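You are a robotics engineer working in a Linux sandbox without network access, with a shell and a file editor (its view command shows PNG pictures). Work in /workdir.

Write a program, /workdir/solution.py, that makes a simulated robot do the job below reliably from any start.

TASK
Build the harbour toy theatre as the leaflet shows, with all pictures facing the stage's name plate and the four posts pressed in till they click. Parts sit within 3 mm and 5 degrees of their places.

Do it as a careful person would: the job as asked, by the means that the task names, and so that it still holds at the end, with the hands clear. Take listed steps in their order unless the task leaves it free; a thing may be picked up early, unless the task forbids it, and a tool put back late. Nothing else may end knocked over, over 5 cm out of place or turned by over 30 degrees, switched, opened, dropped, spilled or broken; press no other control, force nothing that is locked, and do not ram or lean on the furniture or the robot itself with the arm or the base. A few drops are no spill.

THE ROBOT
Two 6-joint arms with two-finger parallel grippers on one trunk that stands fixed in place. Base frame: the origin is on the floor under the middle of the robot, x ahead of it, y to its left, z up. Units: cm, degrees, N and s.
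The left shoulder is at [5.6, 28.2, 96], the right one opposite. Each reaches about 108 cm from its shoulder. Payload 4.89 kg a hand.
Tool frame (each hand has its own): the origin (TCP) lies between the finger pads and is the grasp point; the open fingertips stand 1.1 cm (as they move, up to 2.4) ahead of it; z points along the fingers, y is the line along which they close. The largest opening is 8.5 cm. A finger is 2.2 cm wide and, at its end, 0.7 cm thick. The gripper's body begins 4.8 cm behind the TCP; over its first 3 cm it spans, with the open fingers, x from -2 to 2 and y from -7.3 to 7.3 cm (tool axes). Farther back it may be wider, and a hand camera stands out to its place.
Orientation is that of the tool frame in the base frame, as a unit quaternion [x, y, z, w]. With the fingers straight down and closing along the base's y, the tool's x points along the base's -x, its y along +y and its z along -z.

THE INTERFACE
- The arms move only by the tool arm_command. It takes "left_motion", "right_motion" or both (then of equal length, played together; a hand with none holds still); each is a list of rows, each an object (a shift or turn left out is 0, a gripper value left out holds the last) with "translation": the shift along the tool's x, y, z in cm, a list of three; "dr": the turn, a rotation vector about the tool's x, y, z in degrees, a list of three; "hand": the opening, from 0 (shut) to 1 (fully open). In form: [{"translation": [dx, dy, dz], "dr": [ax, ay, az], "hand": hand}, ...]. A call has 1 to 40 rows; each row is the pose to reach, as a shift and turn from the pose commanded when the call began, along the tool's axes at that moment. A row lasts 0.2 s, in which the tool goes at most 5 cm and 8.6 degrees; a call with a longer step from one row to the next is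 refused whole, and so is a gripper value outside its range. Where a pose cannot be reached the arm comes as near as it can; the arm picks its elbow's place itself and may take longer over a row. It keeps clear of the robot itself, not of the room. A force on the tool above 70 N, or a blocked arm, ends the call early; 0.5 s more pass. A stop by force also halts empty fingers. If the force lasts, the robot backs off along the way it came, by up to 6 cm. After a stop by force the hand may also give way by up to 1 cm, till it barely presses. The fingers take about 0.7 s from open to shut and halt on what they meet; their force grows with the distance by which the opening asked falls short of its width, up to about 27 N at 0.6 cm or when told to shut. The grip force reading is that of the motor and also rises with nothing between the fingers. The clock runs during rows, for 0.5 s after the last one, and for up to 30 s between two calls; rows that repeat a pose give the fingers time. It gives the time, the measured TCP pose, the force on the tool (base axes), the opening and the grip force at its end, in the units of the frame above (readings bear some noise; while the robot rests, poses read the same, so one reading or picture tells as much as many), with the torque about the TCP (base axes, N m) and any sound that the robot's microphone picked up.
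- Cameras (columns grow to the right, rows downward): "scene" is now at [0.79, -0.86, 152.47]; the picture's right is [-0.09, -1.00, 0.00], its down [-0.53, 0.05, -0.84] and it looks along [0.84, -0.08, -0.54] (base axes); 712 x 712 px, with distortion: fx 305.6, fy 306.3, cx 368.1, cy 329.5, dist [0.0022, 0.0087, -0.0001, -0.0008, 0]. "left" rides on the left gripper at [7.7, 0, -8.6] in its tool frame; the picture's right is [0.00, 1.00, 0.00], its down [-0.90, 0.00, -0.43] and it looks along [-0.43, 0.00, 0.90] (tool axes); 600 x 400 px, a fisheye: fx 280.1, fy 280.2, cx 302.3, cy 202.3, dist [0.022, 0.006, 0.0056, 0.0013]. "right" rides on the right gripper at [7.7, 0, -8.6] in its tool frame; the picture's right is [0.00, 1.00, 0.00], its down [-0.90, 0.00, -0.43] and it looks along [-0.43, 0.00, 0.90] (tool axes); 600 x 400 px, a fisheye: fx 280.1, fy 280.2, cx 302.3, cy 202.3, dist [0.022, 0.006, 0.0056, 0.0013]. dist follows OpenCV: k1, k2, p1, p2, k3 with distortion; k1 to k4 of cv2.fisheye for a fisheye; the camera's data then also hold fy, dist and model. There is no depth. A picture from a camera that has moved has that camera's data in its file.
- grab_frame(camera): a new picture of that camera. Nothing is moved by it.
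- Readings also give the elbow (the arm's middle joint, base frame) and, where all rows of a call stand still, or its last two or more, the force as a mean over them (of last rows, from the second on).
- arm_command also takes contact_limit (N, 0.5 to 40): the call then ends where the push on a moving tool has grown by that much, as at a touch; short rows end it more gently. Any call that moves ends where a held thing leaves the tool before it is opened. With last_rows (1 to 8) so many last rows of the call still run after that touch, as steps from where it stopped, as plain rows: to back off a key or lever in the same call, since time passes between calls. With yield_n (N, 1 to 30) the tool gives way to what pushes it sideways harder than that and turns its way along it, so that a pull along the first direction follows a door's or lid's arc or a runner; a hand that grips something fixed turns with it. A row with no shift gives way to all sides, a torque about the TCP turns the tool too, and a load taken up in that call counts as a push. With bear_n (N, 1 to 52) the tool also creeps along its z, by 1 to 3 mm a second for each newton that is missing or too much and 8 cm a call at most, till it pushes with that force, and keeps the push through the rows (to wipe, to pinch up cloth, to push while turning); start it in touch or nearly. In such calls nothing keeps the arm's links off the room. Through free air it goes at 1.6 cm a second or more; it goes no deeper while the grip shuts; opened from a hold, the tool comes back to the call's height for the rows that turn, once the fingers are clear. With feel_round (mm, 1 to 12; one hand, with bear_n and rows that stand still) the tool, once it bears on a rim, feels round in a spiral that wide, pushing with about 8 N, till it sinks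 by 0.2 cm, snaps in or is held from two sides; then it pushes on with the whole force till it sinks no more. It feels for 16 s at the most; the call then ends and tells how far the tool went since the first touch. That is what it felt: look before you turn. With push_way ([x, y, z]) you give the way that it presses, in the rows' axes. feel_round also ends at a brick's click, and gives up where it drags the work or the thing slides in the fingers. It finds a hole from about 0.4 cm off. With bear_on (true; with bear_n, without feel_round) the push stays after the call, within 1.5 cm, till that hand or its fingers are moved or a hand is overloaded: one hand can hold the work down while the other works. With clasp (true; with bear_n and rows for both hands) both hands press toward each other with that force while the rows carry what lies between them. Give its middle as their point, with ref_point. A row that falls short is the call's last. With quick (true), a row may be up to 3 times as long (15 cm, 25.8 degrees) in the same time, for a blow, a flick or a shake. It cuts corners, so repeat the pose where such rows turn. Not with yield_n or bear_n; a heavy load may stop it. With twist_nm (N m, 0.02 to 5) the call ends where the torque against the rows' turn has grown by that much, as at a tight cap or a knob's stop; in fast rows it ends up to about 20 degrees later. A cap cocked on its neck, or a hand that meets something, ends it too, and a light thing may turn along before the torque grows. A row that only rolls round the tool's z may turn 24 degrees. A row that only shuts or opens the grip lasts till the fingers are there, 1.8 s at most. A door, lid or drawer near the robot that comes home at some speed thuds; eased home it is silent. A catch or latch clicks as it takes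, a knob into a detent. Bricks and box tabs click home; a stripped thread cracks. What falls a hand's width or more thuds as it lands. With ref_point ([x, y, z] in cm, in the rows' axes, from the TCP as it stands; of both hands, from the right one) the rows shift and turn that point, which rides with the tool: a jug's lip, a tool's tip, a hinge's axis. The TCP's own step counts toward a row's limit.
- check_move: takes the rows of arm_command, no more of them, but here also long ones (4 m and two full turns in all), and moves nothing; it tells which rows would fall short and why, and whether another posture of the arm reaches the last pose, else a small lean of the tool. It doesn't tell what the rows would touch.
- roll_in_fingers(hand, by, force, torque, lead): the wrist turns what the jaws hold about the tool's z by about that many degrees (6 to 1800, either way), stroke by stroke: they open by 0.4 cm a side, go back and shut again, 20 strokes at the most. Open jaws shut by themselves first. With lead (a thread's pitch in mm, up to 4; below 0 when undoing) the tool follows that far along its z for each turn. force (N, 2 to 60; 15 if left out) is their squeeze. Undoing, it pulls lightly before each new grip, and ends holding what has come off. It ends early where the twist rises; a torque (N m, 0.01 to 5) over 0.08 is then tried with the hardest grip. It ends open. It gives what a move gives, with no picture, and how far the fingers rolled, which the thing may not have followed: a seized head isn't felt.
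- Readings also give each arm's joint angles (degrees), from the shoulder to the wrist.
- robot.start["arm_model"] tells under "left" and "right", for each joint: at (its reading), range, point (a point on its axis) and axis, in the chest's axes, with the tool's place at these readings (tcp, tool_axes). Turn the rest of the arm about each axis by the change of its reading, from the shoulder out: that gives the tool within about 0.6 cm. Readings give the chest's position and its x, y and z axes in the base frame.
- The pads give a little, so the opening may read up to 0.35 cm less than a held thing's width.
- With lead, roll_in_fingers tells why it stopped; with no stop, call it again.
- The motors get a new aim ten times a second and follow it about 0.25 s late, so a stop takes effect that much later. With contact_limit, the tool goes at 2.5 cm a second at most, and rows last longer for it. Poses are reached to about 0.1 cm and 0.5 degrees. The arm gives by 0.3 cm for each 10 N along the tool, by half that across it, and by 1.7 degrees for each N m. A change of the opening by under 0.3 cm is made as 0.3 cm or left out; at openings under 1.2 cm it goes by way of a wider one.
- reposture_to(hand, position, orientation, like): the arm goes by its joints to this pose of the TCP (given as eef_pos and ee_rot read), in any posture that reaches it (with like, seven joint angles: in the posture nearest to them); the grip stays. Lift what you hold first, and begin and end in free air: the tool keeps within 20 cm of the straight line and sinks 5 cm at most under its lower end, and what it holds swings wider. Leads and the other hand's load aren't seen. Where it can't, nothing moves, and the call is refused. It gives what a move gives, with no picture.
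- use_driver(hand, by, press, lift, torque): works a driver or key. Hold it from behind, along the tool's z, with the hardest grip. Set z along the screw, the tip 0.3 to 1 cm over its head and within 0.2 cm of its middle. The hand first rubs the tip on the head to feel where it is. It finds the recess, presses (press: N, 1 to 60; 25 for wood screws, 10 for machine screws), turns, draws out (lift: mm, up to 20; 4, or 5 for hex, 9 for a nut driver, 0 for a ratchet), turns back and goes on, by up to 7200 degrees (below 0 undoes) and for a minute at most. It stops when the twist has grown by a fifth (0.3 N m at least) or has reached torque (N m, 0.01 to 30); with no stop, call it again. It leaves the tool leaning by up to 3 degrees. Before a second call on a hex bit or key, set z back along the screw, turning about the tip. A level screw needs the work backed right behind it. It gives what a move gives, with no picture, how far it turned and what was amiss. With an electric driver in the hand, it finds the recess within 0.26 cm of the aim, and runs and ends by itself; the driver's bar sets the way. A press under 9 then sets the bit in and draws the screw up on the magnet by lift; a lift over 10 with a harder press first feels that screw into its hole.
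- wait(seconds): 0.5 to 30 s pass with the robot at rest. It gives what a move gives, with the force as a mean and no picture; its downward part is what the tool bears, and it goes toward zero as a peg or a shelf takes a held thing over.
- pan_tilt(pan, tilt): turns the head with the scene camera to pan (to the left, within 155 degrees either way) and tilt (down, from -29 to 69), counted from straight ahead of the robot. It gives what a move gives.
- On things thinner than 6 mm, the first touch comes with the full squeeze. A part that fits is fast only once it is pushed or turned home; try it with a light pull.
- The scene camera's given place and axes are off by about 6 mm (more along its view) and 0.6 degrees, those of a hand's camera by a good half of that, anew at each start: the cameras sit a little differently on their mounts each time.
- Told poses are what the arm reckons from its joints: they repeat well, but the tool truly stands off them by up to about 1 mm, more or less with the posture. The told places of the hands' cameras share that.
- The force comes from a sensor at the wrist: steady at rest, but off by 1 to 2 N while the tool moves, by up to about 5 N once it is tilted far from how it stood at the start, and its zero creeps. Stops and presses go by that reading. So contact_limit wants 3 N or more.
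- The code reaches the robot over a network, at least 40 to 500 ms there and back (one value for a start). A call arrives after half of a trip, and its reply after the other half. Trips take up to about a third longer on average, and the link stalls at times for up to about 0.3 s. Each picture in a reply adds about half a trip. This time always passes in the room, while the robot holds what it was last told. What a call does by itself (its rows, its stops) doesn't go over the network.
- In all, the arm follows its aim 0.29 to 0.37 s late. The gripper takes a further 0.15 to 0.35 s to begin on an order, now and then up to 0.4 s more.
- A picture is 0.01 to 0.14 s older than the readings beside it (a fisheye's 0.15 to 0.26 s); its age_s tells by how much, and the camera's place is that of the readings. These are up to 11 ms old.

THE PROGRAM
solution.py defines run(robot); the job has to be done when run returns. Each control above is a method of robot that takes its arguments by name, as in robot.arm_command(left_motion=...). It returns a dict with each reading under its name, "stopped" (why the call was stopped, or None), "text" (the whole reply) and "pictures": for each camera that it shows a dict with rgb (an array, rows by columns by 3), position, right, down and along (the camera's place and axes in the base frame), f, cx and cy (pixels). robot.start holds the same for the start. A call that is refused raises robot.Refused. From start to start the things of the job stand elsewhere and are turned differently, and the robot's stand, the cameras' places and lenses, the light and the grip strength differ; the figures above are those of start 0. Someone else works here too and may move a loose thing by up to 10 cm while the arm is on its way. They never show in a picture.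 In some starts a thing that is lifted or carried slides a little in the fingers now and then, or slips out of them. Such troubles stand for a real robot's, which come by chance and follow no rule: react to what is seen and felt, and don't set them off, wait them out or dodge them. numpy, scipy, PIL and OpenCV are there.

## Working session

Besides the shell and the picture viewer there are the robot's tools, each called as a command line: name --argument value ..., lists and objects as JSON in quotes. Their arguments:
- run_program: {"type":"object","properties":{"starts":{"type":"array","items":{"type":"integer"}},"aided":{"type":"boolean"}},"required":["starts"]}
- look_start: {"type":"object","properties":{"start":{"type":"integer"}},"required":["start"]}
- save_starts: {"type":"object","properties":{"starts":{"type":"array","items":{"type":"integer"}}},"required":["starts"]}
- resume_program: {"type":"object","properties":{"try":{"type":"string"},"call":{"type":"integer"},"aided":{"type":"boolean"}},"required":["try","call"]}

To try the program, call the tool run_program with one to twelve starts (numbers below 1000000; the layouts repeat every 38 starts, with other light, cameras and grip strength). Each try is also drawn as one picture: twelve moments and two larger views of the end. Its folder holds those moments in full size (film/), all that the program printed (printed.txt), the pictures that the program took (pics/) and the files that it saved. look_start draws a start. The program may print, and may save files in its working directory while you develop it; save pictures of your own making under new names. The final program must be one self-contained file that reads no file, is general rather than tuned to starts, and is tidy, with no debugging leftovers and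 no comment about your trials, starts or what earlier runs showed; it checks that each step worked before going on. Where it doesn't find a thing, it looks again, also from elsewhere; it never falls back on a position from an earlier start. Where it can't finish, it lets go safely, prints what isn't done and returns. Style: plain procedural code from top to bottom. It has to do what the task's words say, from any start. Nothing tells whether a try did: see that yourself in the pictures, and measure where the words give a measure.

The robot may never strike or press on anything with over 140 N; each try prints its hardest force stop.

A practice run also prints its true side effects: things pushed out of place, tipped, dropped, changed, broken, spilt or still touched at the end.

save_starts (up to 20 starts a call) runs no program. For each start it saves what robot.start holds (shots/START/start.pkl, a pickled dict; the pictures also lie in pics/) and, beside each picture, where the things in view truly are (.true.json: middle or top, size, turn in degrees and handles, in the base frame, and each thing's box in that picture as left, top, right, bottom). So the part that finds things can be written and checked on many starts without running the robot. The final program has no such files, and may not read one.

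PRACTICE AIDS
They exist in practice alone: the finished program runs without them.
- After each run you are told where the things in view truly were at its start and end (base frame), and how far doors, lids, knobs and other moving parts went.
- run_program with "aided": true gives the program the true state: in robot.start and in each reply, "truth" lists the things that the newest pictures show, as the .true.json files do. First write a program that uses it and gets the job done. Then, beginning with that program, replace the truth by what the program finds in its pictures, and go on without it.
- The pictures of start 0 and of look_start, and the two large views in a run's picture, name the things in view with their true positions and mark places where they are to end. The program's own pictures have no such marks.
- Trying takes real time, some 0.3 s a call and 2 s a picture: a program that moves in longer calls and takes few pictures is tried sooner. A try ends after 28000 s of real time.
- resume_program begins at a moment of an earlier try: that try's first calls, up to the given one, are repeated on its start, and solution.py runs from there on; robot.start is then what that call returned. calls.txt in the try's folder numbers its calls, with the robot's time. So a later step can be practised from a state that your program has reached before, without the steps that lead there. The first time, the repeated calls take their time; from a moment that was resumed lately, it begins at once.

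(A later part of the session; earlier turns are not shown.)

```bash
cd /workdir && sed -n 1080,1540p solution.py
```

```text
    after = look_over(part)
    for base in (named("stage"), part["base"]):
        sight(after[:1], base)
    return [changes(before, without(view, part), part) for before, view in zip(part["before"], after)]


def is_taken(part):
    """Whether a like part is known to be just where this one is thought to be."""
    twins = [other for other in scene if other is not part and other["name"].split()[0] == part["name"].split()[0]]
    return any(np.linalg.norm(carried(twin["pose"] - part["pose"], middle_of(part))) < 0.6 for twin in twins)


def best_fit(part, pair, guesses):
    """Fits the part to its close views from the guesses, by its outline and turned over: the merit, rating and pose."""
    clues, middle = [unexplained(view, part) for view in part["views"]], pose(*middle_of(part))

    def fit_from(guess):
        put(part, guess)
        rating = (refit(part["views"], [part], FALLEN, (3, 3, 2, 0, 0, 0), 0.7) + presence(part["views"], part)) / 2
        rating, found = rating - is_taken(part), part["pose"][None]
        return rating + 0.3 * overlap(pair, part, found)[0] + outline_match(clues, part, found)[0], rating, found[0]

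    fits = [fit_from(guess) for guess in guesses]
    seeds = [part["origin"], best_of(fits)[2]] * 4 + list(guesses)
    fits += [fit_from(guess) for guess in outlined_poses(clues, part, seeds)]
    fits += [fit_from(turned) for turned in best_of(fits)[2] @ middle @ TURNS @ np.linalg.inv(middle)]
    return best_of(fits)


def obstacles(part, radius=30.0):
    """Points on the other things near a part."""
    points = np.concatenate([carried(thing["pose"], surface(thing)) for thing in scene if thing is not part])
    return points[np.linalg.norm(points[:, :2] - carried(part["pose"], middle_of(part))[:2], axis=1) < radius]


def settle(part):
    """Chooses among a found part's like poses, and takes the measuring error out if it rests level."""
    where, middle = part["pose"], pose(*middle_of(part))
    if part["kind"] == "post":
        where = where @ pose(yaw=bearing(-where[1] if where[2, 2] > 0.9 else where[2]))
    elif part["thickness"] == 2.0 and where[2, 2] < 0:
        where = where @ pose(z=BAR_HEIGHT, roll=180)
    up = where[2, :3]
    square = np.eye(3)[np.abs(up).argmax()] * np.sign(up)
    levelled = where @ middle @ offsets(np.r_[0, 0, 0, np.degrees(np.cross(square, up))]) @ np.linalg.inv(middle)
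    put(part, levelled if distance_moved(part, where, levelled) < 0.4 else where)
    own, others = carried(part["pose"], surface(part)), obstacles(part)
    lowest = own[:, 2].min()
    beneath = (KDTree(own[:, :2]).query(others[:, :2])[0] < 0.4) & (others[:, 2] < lowest + 0.35)
    sunk = others[beneath, 2].max(initial=TABLE_Z) - lowest
    if sunk > -0.3:
        put(part, raised(part["pose"], sunk))


def find_again(part):
    """Finds a fallen or moved part by what has changed on the table and a close look; in doubt it looks elsewhere."""
    known, pair, places, fits = [part["pose"], part["origin"]], changes_since(part), [], []
    for attempt in range(5):
        if attempt < 2:
            guesses = np.r_[known, likely_poses(pair, part, places)]
        else:
            guesses = np.array([[*known, best_of(fits)[2]][attempt - 2]])
        guesses = guesses[np.argsort(-overlap(pair, part, guesses))]
        middles = [carried(guess, middle_of(part)) for guess in guesses]
        new = [n for n, middle in enumerate(middles) if all(np.linalg.norm(middle - spot) > 7 for spot in places)]
        if not new:
            continue
        places.append(middles[new[0]])
        put(part, guesses[new[0]])
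        part["views"] = look_round(places[-1])
        if np.linalg.norm((places[-1] - part["base"]["pose"][:3, 3])[:2]) < 20:
            sight(list(part["views"]), part["base"])
        fits.append((*best_fit(part, pair, guesses), part["views"]))
        if fits[-1][1] > 0.6:
            break
    _, rating, best, part["views"] = best_of(fits)
    if rating < 0.42:
        put(part, known[0])
        raise Trouble(f"the {part['name']} isn't to be found")
    put(part, best)
    settle(part)
    if distance_moved(part, part["origin"], part["pose"]) < 0.7:
        part["on"] = part["base"]


# ---------------------------------------------------------------- bringing things within reach

def table_edge(view, y):
    """How far ahead the table begins, from where its colour ends in a view."""
    xs = np.arange(55, 30, -0.2)
    points = np.array([[(x, y + aside, TABLE_Z) for x in xs] for aside in range(-4, 5, 2)])
    strip = np.median(tones(sample(view["image"], project(view, points))), 0)
    return xs[2:-2][np.argmax(np.linalg.norm((strip[4:] - strip[:-4]) * (1, 3, 3), axis=1) > 0.2)]


def footprint(thing):
    """Points round a thing's outline on the table."""
    points = carried(thing["pose"], thing["points"])
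    return points[points[:, 2] < points[:, 2].min() + 0.3][::3, :2]


def gap_to(points, thing, shift=(0, 0)):
    """The least distance of points from a thing's outline on the table; below 0 where they lie inside it."""
    local = (points - shift - thing["pose"][:2, 3]) @ thing["pose"][:2, :2]
    beyond = np.abs(local) - thing["points"].max(0)[:2]
    return (np.linalg.norm(beyond.clip(0), axis=-1) + beyond.max(-1).clip(None, 0)).min()


def slide(base, spot, height, goal):
    """Presses the left hand's open fingers on a spot of the stage or holder, and slides its middle to the goal."""
    park("right")
    for _ in range(4):
        point = carried(base["pose"], spot)
        point[2] = TABLE_Z + height + fingertips(8.5)
        yaw = bearing(from_shoulder("left", point) if base["name"] == "stage" else base["pose"][:, 1])
        tool = within_reach("left", raised(fingers_down(point, yaw), 4), 1.5)
        travel("left", tool, 8.5)
        before = base["pose"]
        if sight([look("left")], base) and np.abs(between(before, base["pose"])[:2]).max() < 1.5:
            break
        overlook("left", base)
    glide("left", raised(tool, -6), contact_limit=8)
    touch = tool_of("left")
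    shift = np.r_[goal - base["pose"][:2, 3], 0]
    pressed = raised(touch, -0.7)
    count = int(np.linalg.norm(shift) / 1.5) + 2
    command("left", [pressed] + [pose(*shift * (n + 1) / count) @ pressed for n in range(count)])
    put(base, pose(*(tool_of("left") - touch)[:2, 3]) @ base["pose"])
    glide("left", raised(tool_of("left"), 5))
    overlook("left", base)


def work_spot(stage):
    """A place near the robot to which the stage can slide straight, clear of the holder and the tray."""
    holder, tray, outline = named("holder"), named("tray"), footprint(stage)
    spots = []
    for goal in itertools.product(np.arange(57.0, 68), np.arange(-14.0, 11)):
        shift = goal - stage["pose"][:2, 3]
        swept = outline + shift * np.linspace(0.15, 1, 10)[:, None, None]
        on_way = min(gap_to(swept, holder), gap_to(swept, tray))
        at_end = min(gap_to(outline + shift, holder, holder_pull()), gap_to(outline + shift, tray))
        spots.append((np.hypot(goal[0] - 64, goal[1] + 3) + 6 * max(1 - on_way, 0) + 4 * max(3 - at_end, 0), goal))
    return np.array(min(spots)[1])


def holder_pull():
    """How far the holder has to come toward the left shoulder for the hand to reach its last flat."""
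    holder = named("holder")
    point = carried(holder["pose"], (0, 8.75, 18.5))
    lack = 0.8 - spare_reach("left", fingers_down(point, 0))
    return max(lack, 0) * 1.05 * level(bearing(from_shoulder("left", point)) + 180)[:2]


def pull_holder():
    holder = named("holder")
    for _ in range(3):
        pull = holder_pull()
        if np.linalg.norm(pull) < 0.3:
            return
        slide(holder, (0, -4, 0), 1.9, holder["pose"][:2, 3] + pull + 0.7 * unit(pull))


def return_holder(home):
    holder = named("holder")
    for _ in range(3):
        if np.linalg.norm(home - holder["pose"][:2, 3]) < 1.5:
            return
        slide(holder, (0, 0, 0), 1.9, home)


def fetch_stage():
    stage = named("stage")
    for _ in range(3):
        goal = work_spot(stage)
        away = stage["pose"][:2, 3] - goal
        if np.linalg.norm(away) < 2.5:
            return
        toward = -unit(np.r_[away, 0]) @ stage["pose"][:3, :3]
        slide(stage, 2.0 * toward, STAGE_HEIGHT, goal)
    raise Trouble("the stage doesn't slide within reach")


def fit_lens(views, stage):
    """Fits a hand's camera to its views of the stage, first by a plain shift; tells what share of the edges fits."""
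    known, found = stage["pose"], []
    for view in views:
        put(stage, known)
        refit([view], [stage], ON_TABLE, (3, 3, 0, 0, 0, 5), 1.0)
        found += list(stage["pose"][:2, 3])
    slopes = np.concatenate([np.c_[np.eye(2), -view["told"][:2, :2]] for view in views])
    x, y, *shift = np.linalg.lstsq(slopes, found, rcond=None)[0]
    lenses[views[0]["name"]][:2] += shift
    put(stage, pose(x, y, stage["z"], bearing(known[:, 0])))
    shares = [align(views, [[stage]], [ON_TABLE], None, LENS_SPREAD, (10, 8, 6, 4, 2.5, 2))[0] for _ in range(2)]
    return shares[-1]


def calibrate(side):
    """Fits the hand camera's mount and lens to views of the stage from several ways."""
    stage = named("stage")
    for _ in range(3):
        overlook(side, stage)
        views = []
        for yaw, lean, roll, ahead in CALIBRATION_WAYS:
            middle, heading = stage["pose"][:3, 3], yaw - 20 * SIDES[side]
            tools = [aimed(middle, heading, distance, lean, roll, ahead) for distance in range(24, 60)]
            move(side, next(tool for tool in tools if tool[2, 3] > clear_z() - 1))
            views.append(look(side))
        if fit_lens(views, stage) > 0.8:
            return
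        lenses[side][:] = 0
    raise Trouble(f"the {side} camera doesn't calibrate")


def calibrate_head():
    """Fits the head camera's mount and lens to the things that the hands have measured."""
    stage, view = named("stage"), look("scene")
    known = stage["pose"]
    search([view], [stage], (4, 4, 0, 0, 0, 0), 0.8)
    lenses["scene"][:3] += (known - stage["pose"])[:3, 3] @ view["told"][:3, :3]
    put(stage, known)
    groups = [with_load(named(name)) for name in ("stage", "holder", "tray")]
    align([view], groups, np.zeros((3, 6)), None, 2 * LENS_SPREAD, (4, 3, 2.5, 2))


def plate_contrast(view, stage):
    """By how much the middle of the stage's front is paler than the bare wood at its ends."""
    def yellowness(xs):
        points = carried(stage["pose"], [(x, -7.5, z) for x in xs for z in (-0.5, -0.65, -0.8)])
        return np.median(tones(sample(view["image"], project(view, points)[None])[0])[:, 2])

    ends, middle = np.arange(6.2, 8.2, 0.2), np.arange(0, 5.3, 0.2)
    return np.mean([yellowness(sign * ends) - yellowness(sign * middle) for sign in (-1, 1)])


def find_name_plate():
    """Looks closely at the stage's near side, and turns its model so that the name plate is in front."""
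    stage = named("stage")
    for _ in range(3):
        if stage["pose"][0, 1] < 0:
            put(stage, stage["pose"] @ pose(yaw=180))
        outward = np.clip(wrapped(bearing(-stage["pose"][:, 1]), 180), 115, 245)
        side, expected = "left" if outward < 180 else "right", stage["pose"]
        tool = fingers_down((0, 0, 0), outward - 180, 22)
        tool[:3, 3] = carried(expected, (0, -7.5, 10.5)) + 13 * level(outward) - tool[:3, :3] @ CAMERA_IN_TOOL
        park(OTHER[side])
        travel(side, tool, 8.5)
        view = look(side)
        if sight([view], stage) and distance_moved(stage, expected, stage["pose"]) < 3:
            if plate_contrast(view, stage) < 0.15:
                put(stage, stage["pose"] @ pose(yaw=180))
            return park(side)
        overlook(side, stage)
    raise Trouble("the name plate isn't to be seen")


# ---------------------------------------------------------------- choosing a grip

def room(tool, points, opening, width, margin=0.0, between_fingers=False):
    """How much farther the gripper can come along its z before it meets any of the points."""
    x, y, z = ((points - tool[:3, 3]) @ tool[:3, :3]).T
    tip, aside, beyond = fingertips(width), np.abs(x) - margin, np.abs(y) - opening / 2 - margin
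    finger = (beyond > -0.15) | (not between_fingers)
    zones = [finger & (aside < 1.25) & (beyond < 0.8), finger & (aside < 2.0) & (np.abs(y) < 7.4 + margin),
             np.hypot(x, y) < 4.2 + margin, np.hypot(x - 7, y) < 3.5 + margin, np.hypot(x, y) < 7]
    return (z - np.select(zones, [tip, tip - 3.3 - 0.72 * (beyond - 1.6).clip(0), -4.6, -7, -20], -99)).min()


def table_room(tool, opening, width):
    """The same for the table."""
    tip, half = fingertips(width), opening / 2
    corners = [(x * a, y * b, c) for a, b, c in ((1.1, half + 0.7, tip), (2, half + 3.4, tip - 4.7), (2, 7.3, -4.8))
               for x in (-1, 1) for y in (-1, 1)]
    return (carried(tool, corners + [(9.5, 0, -7.5)])[:, 2].min() - TABLE_Z) / -tool[2, 2]


def pinches(part):
    """Grips from above across a part's thin axes, with the fingertips just at it, and their widths."""
    for roll, pitch in itertools.product((0,) if part["kind"] == "post" else (0, 90), range(0, 360, 15)):
        frame = pose(roll=roll) @ pose(pitch=pitch)
        local = surface(part) @ frame[:3, :3]
        if (part["pose"] @ frame)[2, 2] > -0.62:
            continue
        for x in np.arange(local[:, 0].min() + 1.0, local[:, 0].max() - 0.9, 0.8):
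            band = local[np.abs(local[:, 0] - x) < 1.15]
            band = band[band[:, 2] < band[:, 2].min() + 3.0]
            low, high = band[:, 1].min(), band[:, 1].max()
            sides = [band[(np.abs(band[:, 1] - y) < 0.1 + 0.03 * (high - low)) & (np.abs(band[:, 0] - x) < 0.5), 2]
                     for y in (low, high)]
            if high - low < 7.8 and all(len(side) for side in sides):
                grip = frame @ pose(x, (low + high) / 2, max(side.min() for side in sides) - fingertips(high - low))
                yield from ((grip @ pose(yaw=yaw), high - low) for yaw in (0, 180))


def seat_for(side, part, grip):
    """The wrist's turn at the stage with this grip, and the one of the part's like seats that suits it."""
    turns = [abs(wrist_turn(side, named("stage")["pose"] @ seat @ grip)) for seat in part["seats"]]
    best = 0 if part["kind"] == "post" and turns[0] < 155 else np.argmin(turns)
    return turns[best], part["seats"][best]


def usual_grips(side, part):
    """The grips with which this hand can place the part, the easiest first."""
    ways = [(seat_for(side, part, grip)[0], grip) for grip in (part["usual"], part["usual"] @ pose(yaw=180))]
    return [grip for turn, grip in sorted(ways, key=lambda way: way[0]) if turn < 158]


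def free_spot(side):
    return np.array([59.0, named("stage")["pose"][1, 3] + 27 * SIDES[side], TABLE_Z + 30])


def handover(side, part, grip, width):
    """The other hand's grip and the part's pose for passing it on, with the hands meeting like a V; or None."""
    giver, ways = carried(grip, surface(shape(gripper_faces(width + 1), 1.0))), []
    for other in usual_grips(OTHER[side], part):
        half = np.arccos(np.clip(grip[:3, 2] @ other[:3, 2], -1, 1)) / 2
        if 20 < np.degrees(half) < 62 and room(other, giver, part["thickness"] + 2.4, part["thickness"], 0.2) > 0.3:
            downs = [(0, -SIDES[hand] * np.sin(half), -np.cos(half)) for hand in (side, OTHER[side])]
            turn = Rotation.align_vectors(downs, [grip[:3, 2], other[:3, 2]])[0].as_rotvec(degrees=True)
            for yaw in (0, -20, 20):
                where = pose(*free_spot(side), yaw) @ offsets(np.r_[0, 0, 0, turn]) @ pose(*-grip[:3, 3])
                strain = max(abs(wrist_turn(side, where @ grip)), abs(wrist_turn(OTHER[side], where @ other)), 130)
                ways += [(strain + abs(yaw) / 2, other, where)] * int(strain < 155)
    return min(ways, key=lambda way: way[0])[1:] if ways else None


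def choose_grasp(part, random):
    """The best way to take a part as it lies: the hand, the grip, its width and the opening; None if there is none."""
    others, own, plans = obstacles(part), carried(part["pose"], surface(part)), []
    deep = min(part["points"][np.abs(part["points"][:, 0] - part["usual"][0, 3]) < 1.2, 2].max()
               - carried(part["usual"], (0, 0, fingertips(part["thickness"])))[2], 6)
    usual = [(backed(part["usual"] @ pose(yaw=yaw), deep), part["thickness"]) for yaw in (0, 180)]
    for number, (grip, width) in enumerate(usual + list(pinches(part))):
        tool, most = part["pose"] @ grip, deep if number < 2 else 3.0
        for opening in (min(width + 1.4, 8.5), width + 0.6) if tool[2, 2] < -0.62 else ():
            depth = min(most, table_room(tool, opening, width), room(tool, others, opening, width),
                        room(tool, own, opening, width, 0, True))
            if depth > (0.6 * min(most, 3) if number < 2 else 0.25 if part["kind"] == "flat" and width > 1 else 0.6):
                lever = np.linalg.norm((middle_of(part) - grip[:3, 3]) @ grip[:3, :2])
                merit = min(depth, 2) - lever / 5 - width / 6 - 3 * tool[2, 2] + 0.7 * (opening - width)
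                plans.append((merit + 10 * (number < 2) + random(), number < 2, backed(grip, -depth), width, opening))
                break
    last_resort = None
    for _, is_usual, grip, width, opening in sorted(plans, key=lambda plan: -plan[0]):
        tool = part["pose"] @ grip
        for side in sorted(SIDES, key=lambda side: -SIDES[side] * tool[1, 3]):
            if abs(wrist_turn(side, tool)) < 150 and spare_reach(side, tool) > (-6 if is_usual and deep > 2 else 0.3):
                if seat_for(side, part, grip)[0] < 158 if is_usual else handover(side, part, grip, width):
                    return side, grip, width, opening
                last_resort = last_resort or (side, grip, width, opening)
    return last_resort


# ---------------------------------------------------------------- taking parts

EDGE_HEADING = 60.0
SLIDES = offsets([(x, 0, z, 0, turn, 0) for x in np.arange(-2, 2.1, 0.25) for z in np.arange(-1.4, 3.7, 0.2)
                  for turn in np.arange(-12, 12.1, 1.5)])


def check_hold(side, part):
    if abs(readings[side + "_width"] - part["width"]) > 0.25 + 0.05 * part["width"]:
        raise Trouble(f"the {part['name']} isn't in the fingers")


def standoff(part, grip):
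    """How far back from a grip the fingertips are just clear of the part."""
    x, _, z = carried(np.linalg.inv(grip), surface(part)).T
    return fingertips(0) - z[np.abs(x) < 1.5].min()


def close_on(side, part, grip, width):
    """Shuts the fingers on a part, and notes how they hold it."""
    grip = backed(grip, -between(part["pose"] @ grip, tool_of(side))[2])
    advance = fingertips(width) - fingertips(readings[side + "_width"]) if readings["stopped"] else 0
    command(side, [backed(tool_of(side), advance)] * 6, 0)
    part.update(width=width, grip=backed(grip, advance), seen=False)
    check_hold(side, part)
    part["on"] = hands[side]
    put(part, tool_of(side) @ np.linalg.inv(part["grip"]))


def take(side, part, grip, width, opening):
    """Grips a part after looks from above, from close by and, in doubt, from above again; tells if it was in place."""
    over, in_holder, tool = standoff(part, grip), part["on"] is named("holder"), part["pose"] @ grip
    far = np.clip((tool[2, 3] - clear_z() - 1) / tool[2, 2], over + 1.2, 28)
    park(OTHER[side])
    travel(side, backed(tool, far), 3.0 if in_holder else opening)
    for number, distance in enumerate((far, over + 1.2, far)):
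        before = part["pose"]
        if number:
            move(side, backed(before @ grip, distance), contact_limit=10)
        seen = spot_part(look(side), part)
        if np.linalg.norm(between(before @ grip, part["pose"] @ grip) / (1, 1, 1, 6, 6, 6)) > 1.0:
            return False
        if seen and number:
            break
    else:
        raise Trouble("it isn't where it was seen")
    tool = within_reach(side, part["pose"] @ grip, 0.3)
    move(side, backed(tool, over + 0.8), contact_limit=10)
    if in_holder:
        move(side, backed(tool, over - 0.8), contact_limit=8)
        set_opening(side, opening)
    glide(side, backed(tool, -0.8 * (over < 1.3)), contact_limit=5 if over < 1.3 else 8)
    if between(tool_of(side), tool)[2] > 0.5:
        raise Trouble(f"the fingers met something above the {part['name']}")
    close_on(side, part, grip, width)
    return True


def hindrance(part, shifts):
    """For each shift of a lying part, how much it would run into other things, and how much room it would end with."""
    own, others = carried(part["pose"], surface(part))[::3], obstacles(part, 45)
    walls = KDTree(np.r_[others[others[:, 2] > own[:, 2].min() + 0.25, :2], [(0, 0)]])
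    for shift in shifts:
        gaps = walls.query(own[:, :2] + np.linspace(0, 1, 12)[:, None, None] * shift[:2], distance_upper_bound=2.5)[0]
        crowded = (gaps < 0.45).mean(1)
        yield 100 * (crowded.max() - crowded[0]) + 3 * crowded[-1] - min(gaps[-1].min(), 2.5)


def drag(side, part, tool, opening, motions):
    """Presses the fingertips on a part from a pose that just touches it, and takes it along by level motions."""
    park(OTHER[side])
    travel(side, backed(tool, 2), opening)
    glide(side, backed(tool, -1.2), contact_limit=5)
    touch = tool_of(side)
    if abs(between(tool, touch)[2]) > 0.5:
        raise Trouble(f"the fingers don't feel the {part['name']} where it was seen")
    for motion in motions:
        glide(side, motion @ touch, pace=0.4, bear_n=9)
    put(part, motions[-1] @ part["pose"])
    glide(side, raised(tool_of(side), 5))


def nudge(part):
    """Draws a part that can't be gripped where it lies a little way toward free table."""
    own, others = carried(part["pose"], surface(part)), obstacles(part)
    middle = carried(part["pose"], middle_of(part))
    side = nearer_hand(middle)
    shifts = np.array([length * level(angle) for length in (1.5, 4, 8) for angle in range(0, 360, 20)])
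    costs = list(hindrance(part, shifts)) + 0.1 * np.linalg.norm((middle + shifts - free_spot(side))[:, :2], axis=1)
    lengthways = part["pose"][:, 2 if part["kind"] == "post" else 0]
    yaws = [wrapped(bearing(lengthways) + turn, bearing(from_shoulder(side, middle)), 180) for turn in (0, 90)]
    for point, yaw in itertools.product(sorted(own[::5], key=lambda point: np.linalg.norm((point - middle)[:2])), yaws):
        tool = within_reach(side, raised(fingers_down(point, yaw), 10))
        tool = backed(tool, -room(tool, own, 0, 0))
        if room(tool, others, 0, 0) > 0.3:
            return drag(side, part, tool, 0, [pose(*shifts[costs.argmin()])])
    raise Trouble("it lies where the fingers can't get at it")


def take_at_edge(part):
    """Takes a flat too wide to pinch by its faces, with the left hand held level; tells whether it did.

    Till a corner of it stands out over the table's near edge, it is only slid there; it turns best while it slides.
    """
    y = free_spot("left")[1] + 1
    spot = np.array([table_edge(part["before"][1], y) + 3, y, TABLE_Z + 0.2])
    middle = carried(part["pose"], middle_of(part))
    shift = (spot - middle) * (1, 1, 0)
```

```bash
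cd /workdir && sed -n 1540,1996p solution.py
```

```text
    shift = (spot - middle) * (1, 1, 0)
    turn = wrapped(EDGE_HEADING - bearing(part["pose"][:, 0]), 0, 180)
    if abs(shift[0]) < 1.2 and abs(shift[1]) < 3 and abs(turn) < 10:
        corner = middle + 7.9 * level(EDGE_HEADING - turn + 135)
        tool = backed(pose(*corner, 171, 0, 90), fingertips(part["thickness"]))
        park("right")
        travel("left", backed(tool, 5.5), 3.0)
        move("left", tool, contact_limit=8)
        close_on("left", part, np.linalg.solve(part["pose"], tool), part["thickness"])
        move("left", raised(tool_of("left"), 20))
        return True
    if np.linalg.norm(shift) > 8 and (abs(part["pose"][2, 1]) < 0.998 or next(hindrance(part, [shift])) > 0.5):
        nudge(part)
    else:
        stops = (pose(*spot + (5, 0, 0), 0.6 * turn), pose(*spot, turn))
        tool = raised(fingers_down(middle, -turn), 0.2 + fingertips(8.5))
        drag("left", part, tool, 8.5, [stop @ pose(*-middle[:2], -spot[2]) for stop in stops])
    return False


def floor_along(part, start, end):
    """The height at which a held part clears everything near its straight way between two points."""
    points, way = obstacles(part, 200), (end - start)[:2]
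    along = ((points[:, :2] - start[:2]) @ way / max(way @ way, 1e-6)).clip(0, 1)
    size = np.linalg.norm(part["points"] - part["grip"][:3, 3], axis=1).max()
    near = np.linalg.norm(points[:, :2] - start[:2] - along[:, None] * way, axis=1) < size + 1
    return points[near, 2].max(initial=TABLE_Z) + CLEARANCE


def rise(side, part, floor):
    """Raises the held part till it is no lower than that."""
    for _ in range(2):
        if heights([part]).min() < floor - 0.5:
            move(side, raised(tool_of(side), floor - heights([part]).min()))
    check_hold(side, part)


def lift(side, part, source):
    """Draws the held part out of where it stood.

    A leaning post is stood upright first, lest it jam in a hole; a flat leaves the holder over the low flats.
    """
    if source is None and part["kind"] == "post" and part["pose"][2, 2] > 0.9:
        foot = pose(*carried(part["pose"], (0, 0, PEG_LENGTH / 2)))
        turn = offsets(np.r_[0, 0, 0, np.degrees(np.cross(part["pose"][:3, 2], (0, 0, 1)))])
        move(side, foot @ turn @ np.linalg.solve(foot, tool_of(side)), pace=0.4)
    move(side, backed(tool_of(side), 2.0), pace=0.4)
    check_hold(side, part)
    if source is named("holder"):
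        ahead = [other for other in load_of(source) if between(part["pose"], other["pose"])[1] < -1]
        rise(side, part, heights(ahead + [source]).max() + CLEARANCE)
        move(side, pose(*-12 * source["pose"][:3, 1]) @ tool_of(side))


def to_free_spot(side, part):
    spot = free_spot(side)
    rise(side, part, floor_along(part, tool_of(side)[:3, 3], spot))
    move(side, pose(*(spot - tool_of(side)[:3, 3])[:2], max(spot[2] - tool_of(side)[2, 3], 0)) @ tool_of(side))


def put_down(side, part):
    """Lays the held part on free table."""
    to_free_spot(side, part)
    lowest = min(heights([part]).min(), tool_of(side)[2, 3] - fingertips(0))
    move(side, raised(tool_of(side), TABLE_Z + CLEARANCE - lowest))
    glide(side, raised(tool_of(side), -CLEARANCE), contact_limit=4)
    set_opening(side, min(part["width"] + 1, 8.5))
    part["on"] = None
    move(side, backed(tool_of(side), standoff(part, part["grip"]) + 2))


def fit_in_hand(views, side, part, floor=TABLE_Z):
    """Fits the held part to the views, above a floor, and tells how far it may be off.

    It can only slide and turn between the pads, and is taken to have done so only where that fits clearly better.
    """
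    tool, axes = tool_of(side), np.abs(part["grip"][:3, 1]).round()
    squared, free = tool @ np.linalg.inv(part["grip"]), np.r_[1 - axes, axes]
    known, spread = squared @ offsets(between(squared, part["pose"]) * free), 0.03 + free * np.repeat((0.4, 3.0), 3)

    def fit_from(guess, reaches=(3, 2.5, 2)):
        put(part, guess)
        share = align(views, [[part]], [spread], reaches=reaches)[0]
        shaded = align([{**view, "relit": True} for view in views], [[part]], [np.zeros(6)], reaches=(2,))[0]
        unmoved, sunk = distance_moved(part, known, part["pose"]) < 0.6, heights([part]).min() < floor
        return (share + shaded + resemblance(views, [part])) / 3 + 0.05 * unmoved - sunk, part["pose"]

    fits = [fit_from(known), (0.4 * part["seen"], known)]
    if fits[0][0] < 0.77:
        put(part, known)
        guesses = edge_guesses(views, part, tool @ SLIDES @ np.linalg.solve(tool, known))
        search(views, [part], free * np.r_[2.5 + 2.5 * np.abs(part["grip"][:3, 2]), 24, 24, 24], 0.45)
        fits += [fit_from(part["pose"], (6, 4, 2.5, 2))] + [fit_from(guess) for guess in guesses]
    rating, best = best_of(fits)
    if rating < 0.36:
        put(part, known)
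        raise Trouble(f"the {part['name']} isn't to be seen in the fingers")
    put(part, best)
    part["seen"] = True
    return spread


def hand_over(side, part, grip, where):
    """Passes the held part to the other hand, which takes it with the given grip."""
    other, over, opening = OTHER[side], standoff(part, grip), part["width"] + 1.5
    to_free_spot(side, part)
    move(side, where @ part["grip"])
    travel(other, backed(part["pose"] @ grip, over + 12), part["thickness"] + 2.4)
    for distance in (6, 1.5):
        check_hold(side, part)
        fit_in_hand([look(side), look(other)], side, part)
        move(other, backed(part["pose"] @ grip, over + distance))
    fit_in_hand([look(side), look(other)], side, part)
    move(other, backed(part["pose"] @ grip, over + 0.8))
    move(other, part["pose"] @ grip, contact_limit=8)
    close_on(other, part, grip, part["thickness"])
    set_opening(side, min(opening, 8.5))
    move(side, backed(tool_of(side), 12))
    park(side)


def pick(part, random):
    """One go at picking a part up; tells the hand that has it, or None if it has only been moved or seen anew."""
    source = part["on"]
    if source is not None and part["kind"] != "bar":
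        side = usual_hand(part)
        grip = usual_grips(side, part)[0] if part["kind"] == "flat" else part["usual"]
        plan = side, grip, part["thickness"], 1.5 if part["kind"] == "flat" else 3.5
    else:
        plan = choose_grasp(part, random)
    if plan is not None:
        if not take(plan[0], part, *plan[1:]):
            return None
        lift(plan[0], part, source)
        return plan[0]
    if part["name"] != "night sky":
        nudge(part)
    elif take_at_edge(part):
        return "left"
    part["views"] = []
    return None


def fetch(part, random):
    """Gets a part into a hand with its usual grip, and tells which hand that is."""
    for _ in range(8):
        if part["on"] is None and not part["views"]:
            find_again(part)
        side = pick(part, random)
        if side is None:
            continue
        grip = part["grip"]
        if grip[2, 2] < -0.999 and abs(grip[0, 3] - part["usual"][0, 3]) < 1e-3 and seat_for(side, part, grip)[0] < 158:
            return side
        passing = handover(side, part, grip, part["width"])
        if passing:
            hand_over(side, part, *passing)
            return OTHER[side]
        put_down(side, part)
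        part["views"] = []
    raise Trouble("it can't be gripped")


# ---------------------------------------------------------------- placing parts

ATTEMPTS = 8


def watch(side, point, facing):
    """Holds a hand's camera beside a point, as squarely to the facing as its side of the table allows."""
    def squareness(angle):
        cosine = np.cos(np.radians(angle - facing))
        return abs(cosine) + 0.1 * cosine - 0.002 * abs(abs(angle) - 115)

    angle = max(SIDES[side] * np.arange(70, 146, 5), key=squareness)
    tool = fingers_down((0, 0, 0), angle - 180, 45)
    camera = np.r_[point[:2], max(clear_z() + 3, point[2] + 12)] + 30 * level(angle)
    tool[:3, 3] = camera - tool[:3, :3] @ CAMERA_IN_TOOL
    travel(side, tool, 8.5)


def measure(side, part):
    """Fits the stage and the held part to pictures from both hands."""
    check_hold(side, part)
    stage, views, drifts = named("stage"), [look(side), look(OTHER[side])], [np.zeros(6), OTHER_ARM]
    if not sight(views, stage, drifts):
        raise Trouble("the stage isn't where it was seen")
    spread = fit_in_hand(views, side, part, seat_of(part)[2, 3] - 0.7)
    align(views, [[stage], [part]], [ON_TABLE, spread], drifts, reaches=(3, 2))


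def seat_of(part):
    return named("stage")["pose"] @ part["seat"]


def tool_for(side, part, height):
    """The tool's pose that holds the part that high over its seat."""
    return raised(seat_of(part), height) @ np.linalg.solve(part["pose"], tool_of(side))


def off_seat(part):
    return between(seat_of(part), part["pose"])


def carry(side, part):
    """Brings the held part over its seat and the other hand's camera beside it, following the stage if it moved."""
    for _ in range(3):
        goal = seat_of(part)
        floor = floor_along(part, tool_of(side)[:3, 3], (goal @ part["grip"])[:3, 3])
        rise(side, part, floor)
        move(side, tool_for(side, part, floor - goal[2, 3]))
        lower = heights(with_load(named("stage"))).max() + CLEARANCE
        if lower < floor - 1:
            move(side, tool_for(side, part, lower - goal[2, 3]))
        watch(OTHER[side], (goal @ part["grip"])[:3, 3], bearing(-goal[:, 1]))
        measure(side, part)
        if distance_moved(part, at_height(seat_of(part), part["pose"][2, 3]), part["pose"]) < 1.5:
            return
        if distance_moved(part, goal, seat_of(part)) > 3:
            park(OTHER[side])
    raise Trouble(f"the {part['name']} doesn't get over its place")


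def upward_force(side):
    return readings[side + "_mean force"][2]


def start_in(side, part, idle):
    """Feeds the held part into the mouth of its seat, feeling about if it catches; tells whether it went in."""
    above = pose(*(seat_of(part) - part["pose"])[:2, 3]) @ tool_of(side)
    command(side, [raised(above, -drop) for drop in (0, 0.2, 0.4, 0.55, 0.7, 0.8, 0.8, 0.8, 0.8)])
    if np.linalg.norm(readings[side + "_mean force"] - idle) > 2.5:
        pressed, axes = tool_of(side), named("stage")["pose"][:3, :2]
        path = [0.3 * min(n / 8, 1) * axes @ level(45 * n)[:2] for n in range(1, 17)] + [np.zeros(3)] * 3
        command(side, [pose(*shift) @ pressed for shift in path])
    return upward_force(side) - idle[2] < 6


def ease(side):
    """Takes back the push that the arm's give still holds."""
    for _ in range(3):
        if upward_force(side) > 4:
            command(side, [raised(tool_of(side), GIVE * upward_force(side))] * 4)


def clicked():
    return any("snap" in sound or "click" in sound for sound in sounds)


def is_seated(part):
    miss, ends = off_seat(part), np.abs(part["points"][:, 0]).max()
    return abs(miss[1]) < 0.3 and miss[2] + ends * np.radians(abs(miss[4])) < 0.6


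def push_home(side, part):
    """Pushes the held part down into its seat; tells whether a post clicked, or another part is felt and seen in it."""
    move(side, tool_for(side, part, part["depth"] + 0.3))
    idle, is_post = np.array(readings[side + "_mean force"]), part["kind"] == "post"
    if not start_in(side, part, idle):
        return False
    glide(side, raised(tool_of(side), -off_seat(part)[2] - 0.2), pace=0.2)
    for _ in range(16 if is_post else 2):
        if not clicked() and upward_force(side) - idle[2] < (52 if is_post else 2):
            command(side, [raised(tool_of(side), -0.3 if is_post else -0.2)] * 5)
    landed = upward_force(side) - idle[2] >= 2
    ease(side)
    if is_post:
        return clicked()
    measure(side, part)
    return landed and is_seated(part)


def place(side, part):
    """Sets the held part into its seat and lets go once it is in; a flat is let go narrowly, to keep it upright."""
    sounds.clear()
    for _ in range(5):
        touched = glide(side, tool_for(side, part, part["depth"] + 0.8), contact_limit=8)["stopped"]
        measure(side, part)
        if not touched and push_home(side, part):
            break
        glide(side, raised(tool_of(side), max(part["depth"] + 1.5 - off_seat(part)[2], 1.5)), pace=0.4)
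        measure(side, part)
    else:
        raise Trouble(f"the {part['name']} doesn't go into its place")
    set_opening(side, part["width"] + 1.0)
    if part["kind"] == "flat":
        set_opening(side, part["width"] + 0.35)
    part["on"] = named("stage")
    put(part, seat_of(part))
    move(side, raised(tool_of(side), standoff(part, part["grip"]) + 2), pace=0.5)


def let_go():
    """Parks the empty hands, then lays down what is still held; a lost part is left to be found again."""
    for side in sorted(SIDES, key=lambda side: len(load_of(hands[side]))):
        for part in load_of(hands[side]):
            try:
                check_hold(side, part)
                put_down(side, part)
            except (Trouble, robot.Refused):
                put(part, pose(*part["pose"][:2, 3], TABLE_Z))
            part["on"], part["views"] = None, []
        if tool_of(side)[2, 3] < clear_z() - 0.5:
            set_opening(side, min(readings[side + "_width"] + 1, 8.5))
            glide(side, within_reach(side, backed(tool_of(side), 4)))
        park(side)


def regroup(part, doubtful):
    """Frees the hands after a mishap, and checks that a part believed to be in its holder or tray still shows there."""
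    let_go()
    part["views"] = []
    if part["on"] is not None:
        view = overlook(usual_hand(part), part["base"])
        if doubtful or not spot_part(view, part) or presence([view], part) < 0.2:
            part["on"] = None


def install(name, seats):
    """Takes a part and sets it into a seat; after a mishap it finds the part again and starts over."""
    part, stage, random = named(name), named("stage"), np.random.default_rng(0)
    part["seats"] = seats
    part["depth"] = POST_LENGTH - PEG_LENGTH - seats[0][2, 3] if part["kind"] == "bar" else PEG_LENGTH
    part["before"] = look_over(part)
    sight(part["before"][:1], stage)
    spot_part(part["before"][0], part)
    part["origin"] = part["pose"]
    for attempt in range(ATTEMPTS):
        try:
            if attempt:
                regroup(part, attempt > 2)
            side = fetch(part, lambda: 0.2 * attempt * random.normal())
            part["seat"] = seat_for(side, part, part["grip"])[1]
            carry(side, part)
            return place(side, part)
        except (Trouble, robot.Refused) as trouble:
            print(f"Trouble with the {name}: {trouble}.")
            if part["on"] is stage:
                return let_go()
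    raise Trouble(f"the {name} can't be set in its place")


def leans_of(flats):
    """By how many degrees each flat leans forward in its slot, as seen from above the stage's front."""
    stage, sky, leans = named("stage"), named("night sky"), []
    for _ in range(3):
        travel("left", backed(sky["pose"] @ pose(y=-17) @ usual_grips("left", sky)[0], 15), 8.5)
        views = [{**look("left"), "relit": True}]
        if sight(views, stage):
            break
        overlook("left", stage)
    for flat in flats:
        seat = flat["pose"]
        refit(views, [flat], (0.05, 0.03, 0.02, 2, 0.05, 0.05), (0, 0, 0, 3.5, 0, 0), 0.15)
        leans.append(np.clip(between(seat, flat["pose"])[3], -3, 3))
        put(flat, seat)
    return leans


def tilt_flat(flat, lean, goal):
    """Closes the fingers loosely round the top of a flat in its slot, and takes it from one lean to another."""
    grip = usual_grips("left", flat)[0]
    grip = backed(grip, standoff(flat, grip) - 1.2)
    start, end = (flat["pose"] @ pose(y=-(grip[2, 3] - 1.2) * np.radians(angle)) @ grip for angle in (lean, goal))
    travel("left", backed(start, 2.5), flat["thickness"] + 1.0)
    if not glide("left", start, contact_limit=5)["stopped"]:
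        set_opening("left", flat["thickness"] + 0.35)
        glide("left", end, pace=0.2)
    move("left", backed(tool_of("left"), 4), pace=0.5)


def straighten(names):
    """Stands those of the tall flats upright that lean; the last is tipped back if the one before it lacks room."""
    flats = [named(name) for name in names]
    park("right")
    for attempt in range(5):
        leans = leans_of(flats)
        if np.abs(leans).max() < 1.4:
            break
        if leans[-2] < -1.4 < leans[-1]:
            tilt_flat(flats[-1], leans[-1], -2.5)
            leans[-1] = -3
        for flat, lean in zip(flats, leans):
            if abs(lean) > 1.4:
                tilt_flat(flat, lean, -np.sign(lean) * (0.5 + 0.2 * attempt))
    else:
        print("A flat may still lean in its slot.")
    park("left")


# ---------------------------------------------------------------- the job

def prepare():
    """Finds the kit, brings the stage within reach, calibrates the cameras and finds the stage's front."""
    for name in ("holder", "tray", "stage"):
        survey(named(name))
    view = overlook("right", named("tray"))
    for part in load_of(named("tray")):
        spot_part(view, part)
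    park("right")
    overlook("left", named("holder"))
    overlook("left", named("stage"))
    fetch_stage()
    for side, name in (("left", "holder"), ("right", "tray")):
        calibrate(side)
        overlook(side, named(name))
        park(side)
    find_name_plate()
    calibrate_head()


def set_flats():
    """Slots the flats in from front to back; the holder is drawn nearer where they are out of reach, and put back."""
    holder = named("holder")
    for slot, name in enumerate(FLATS):
        if name == "lighthouse hill":
            home = holder["pose"][:2, 3]
            pull_holder()
        install(name, [pose(0, (slot - 2.5) * SLOT_PITCH, -SLOT_DEPTH)])
    return_holder(home)


def set_posts():
    """Presses the posts in, the far ones first."""
    stage, tray = named("stage")["pose"], named("tray")["pose"]
    holes = sorted(itertools.product((-HOLE_X, HOLE_X), (-HOLE_Y, HOLE_Y)),
                   key=lambda hole: -np.linalg.norm(carried(stage, (*hole, 0)) - tray[:3, 3]))
    for n, (x, y) in enumerate(holes):
        install(f"post {n + 1}", [pose(x, y, -PEG_LENGTH, yaw + 180 * (x > 0)) for yaw in (0, 180)])


def set_roof():
    """Lays the rails on the posts and the beams on the rails, seeing to the flats before each beam covers them."""
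    for n, x in enumerate((-HOLE_X, HOLE_X)):
        install(f"rail {n + 1}", [pose(x, 0, POST_BODY, yaw) for yaw in (90, -90)])
    straighten(["sailing boat", "harbour houses", "lighthouse hill", "night sky"])
    install("sunburst beam", [pose(0, -HOLE_Y, POST_BODY + BAR_HEIGHT)])
    straighten(["lighthouse hill", "night sky"])
    install("plain beam", [pose(0, HOLE_Y, POST_BODY + BAR_HEIGHT, yaw) for yaw in (0, 180)])


def run(robot):
    connect(robot)
    lay_out_kit()
    try:
        prepare()
        set_flats()
        set_posts()
        set_roof()
    except Exception as trouble:
        print(f"Stopped: {trouble}.")
    try:
        let_go()
    except (Trouble, robot.Refused) as trouble:
        print(f"The hands aren't parked: {trouble}.")
    missing = [thing["name"] for thing in scene if "kind" in thing and thing["on"] is not named("stage")]
    print(f"Not set in place: {', '.join(missing)}." if missing else "The theatre is built.")
```

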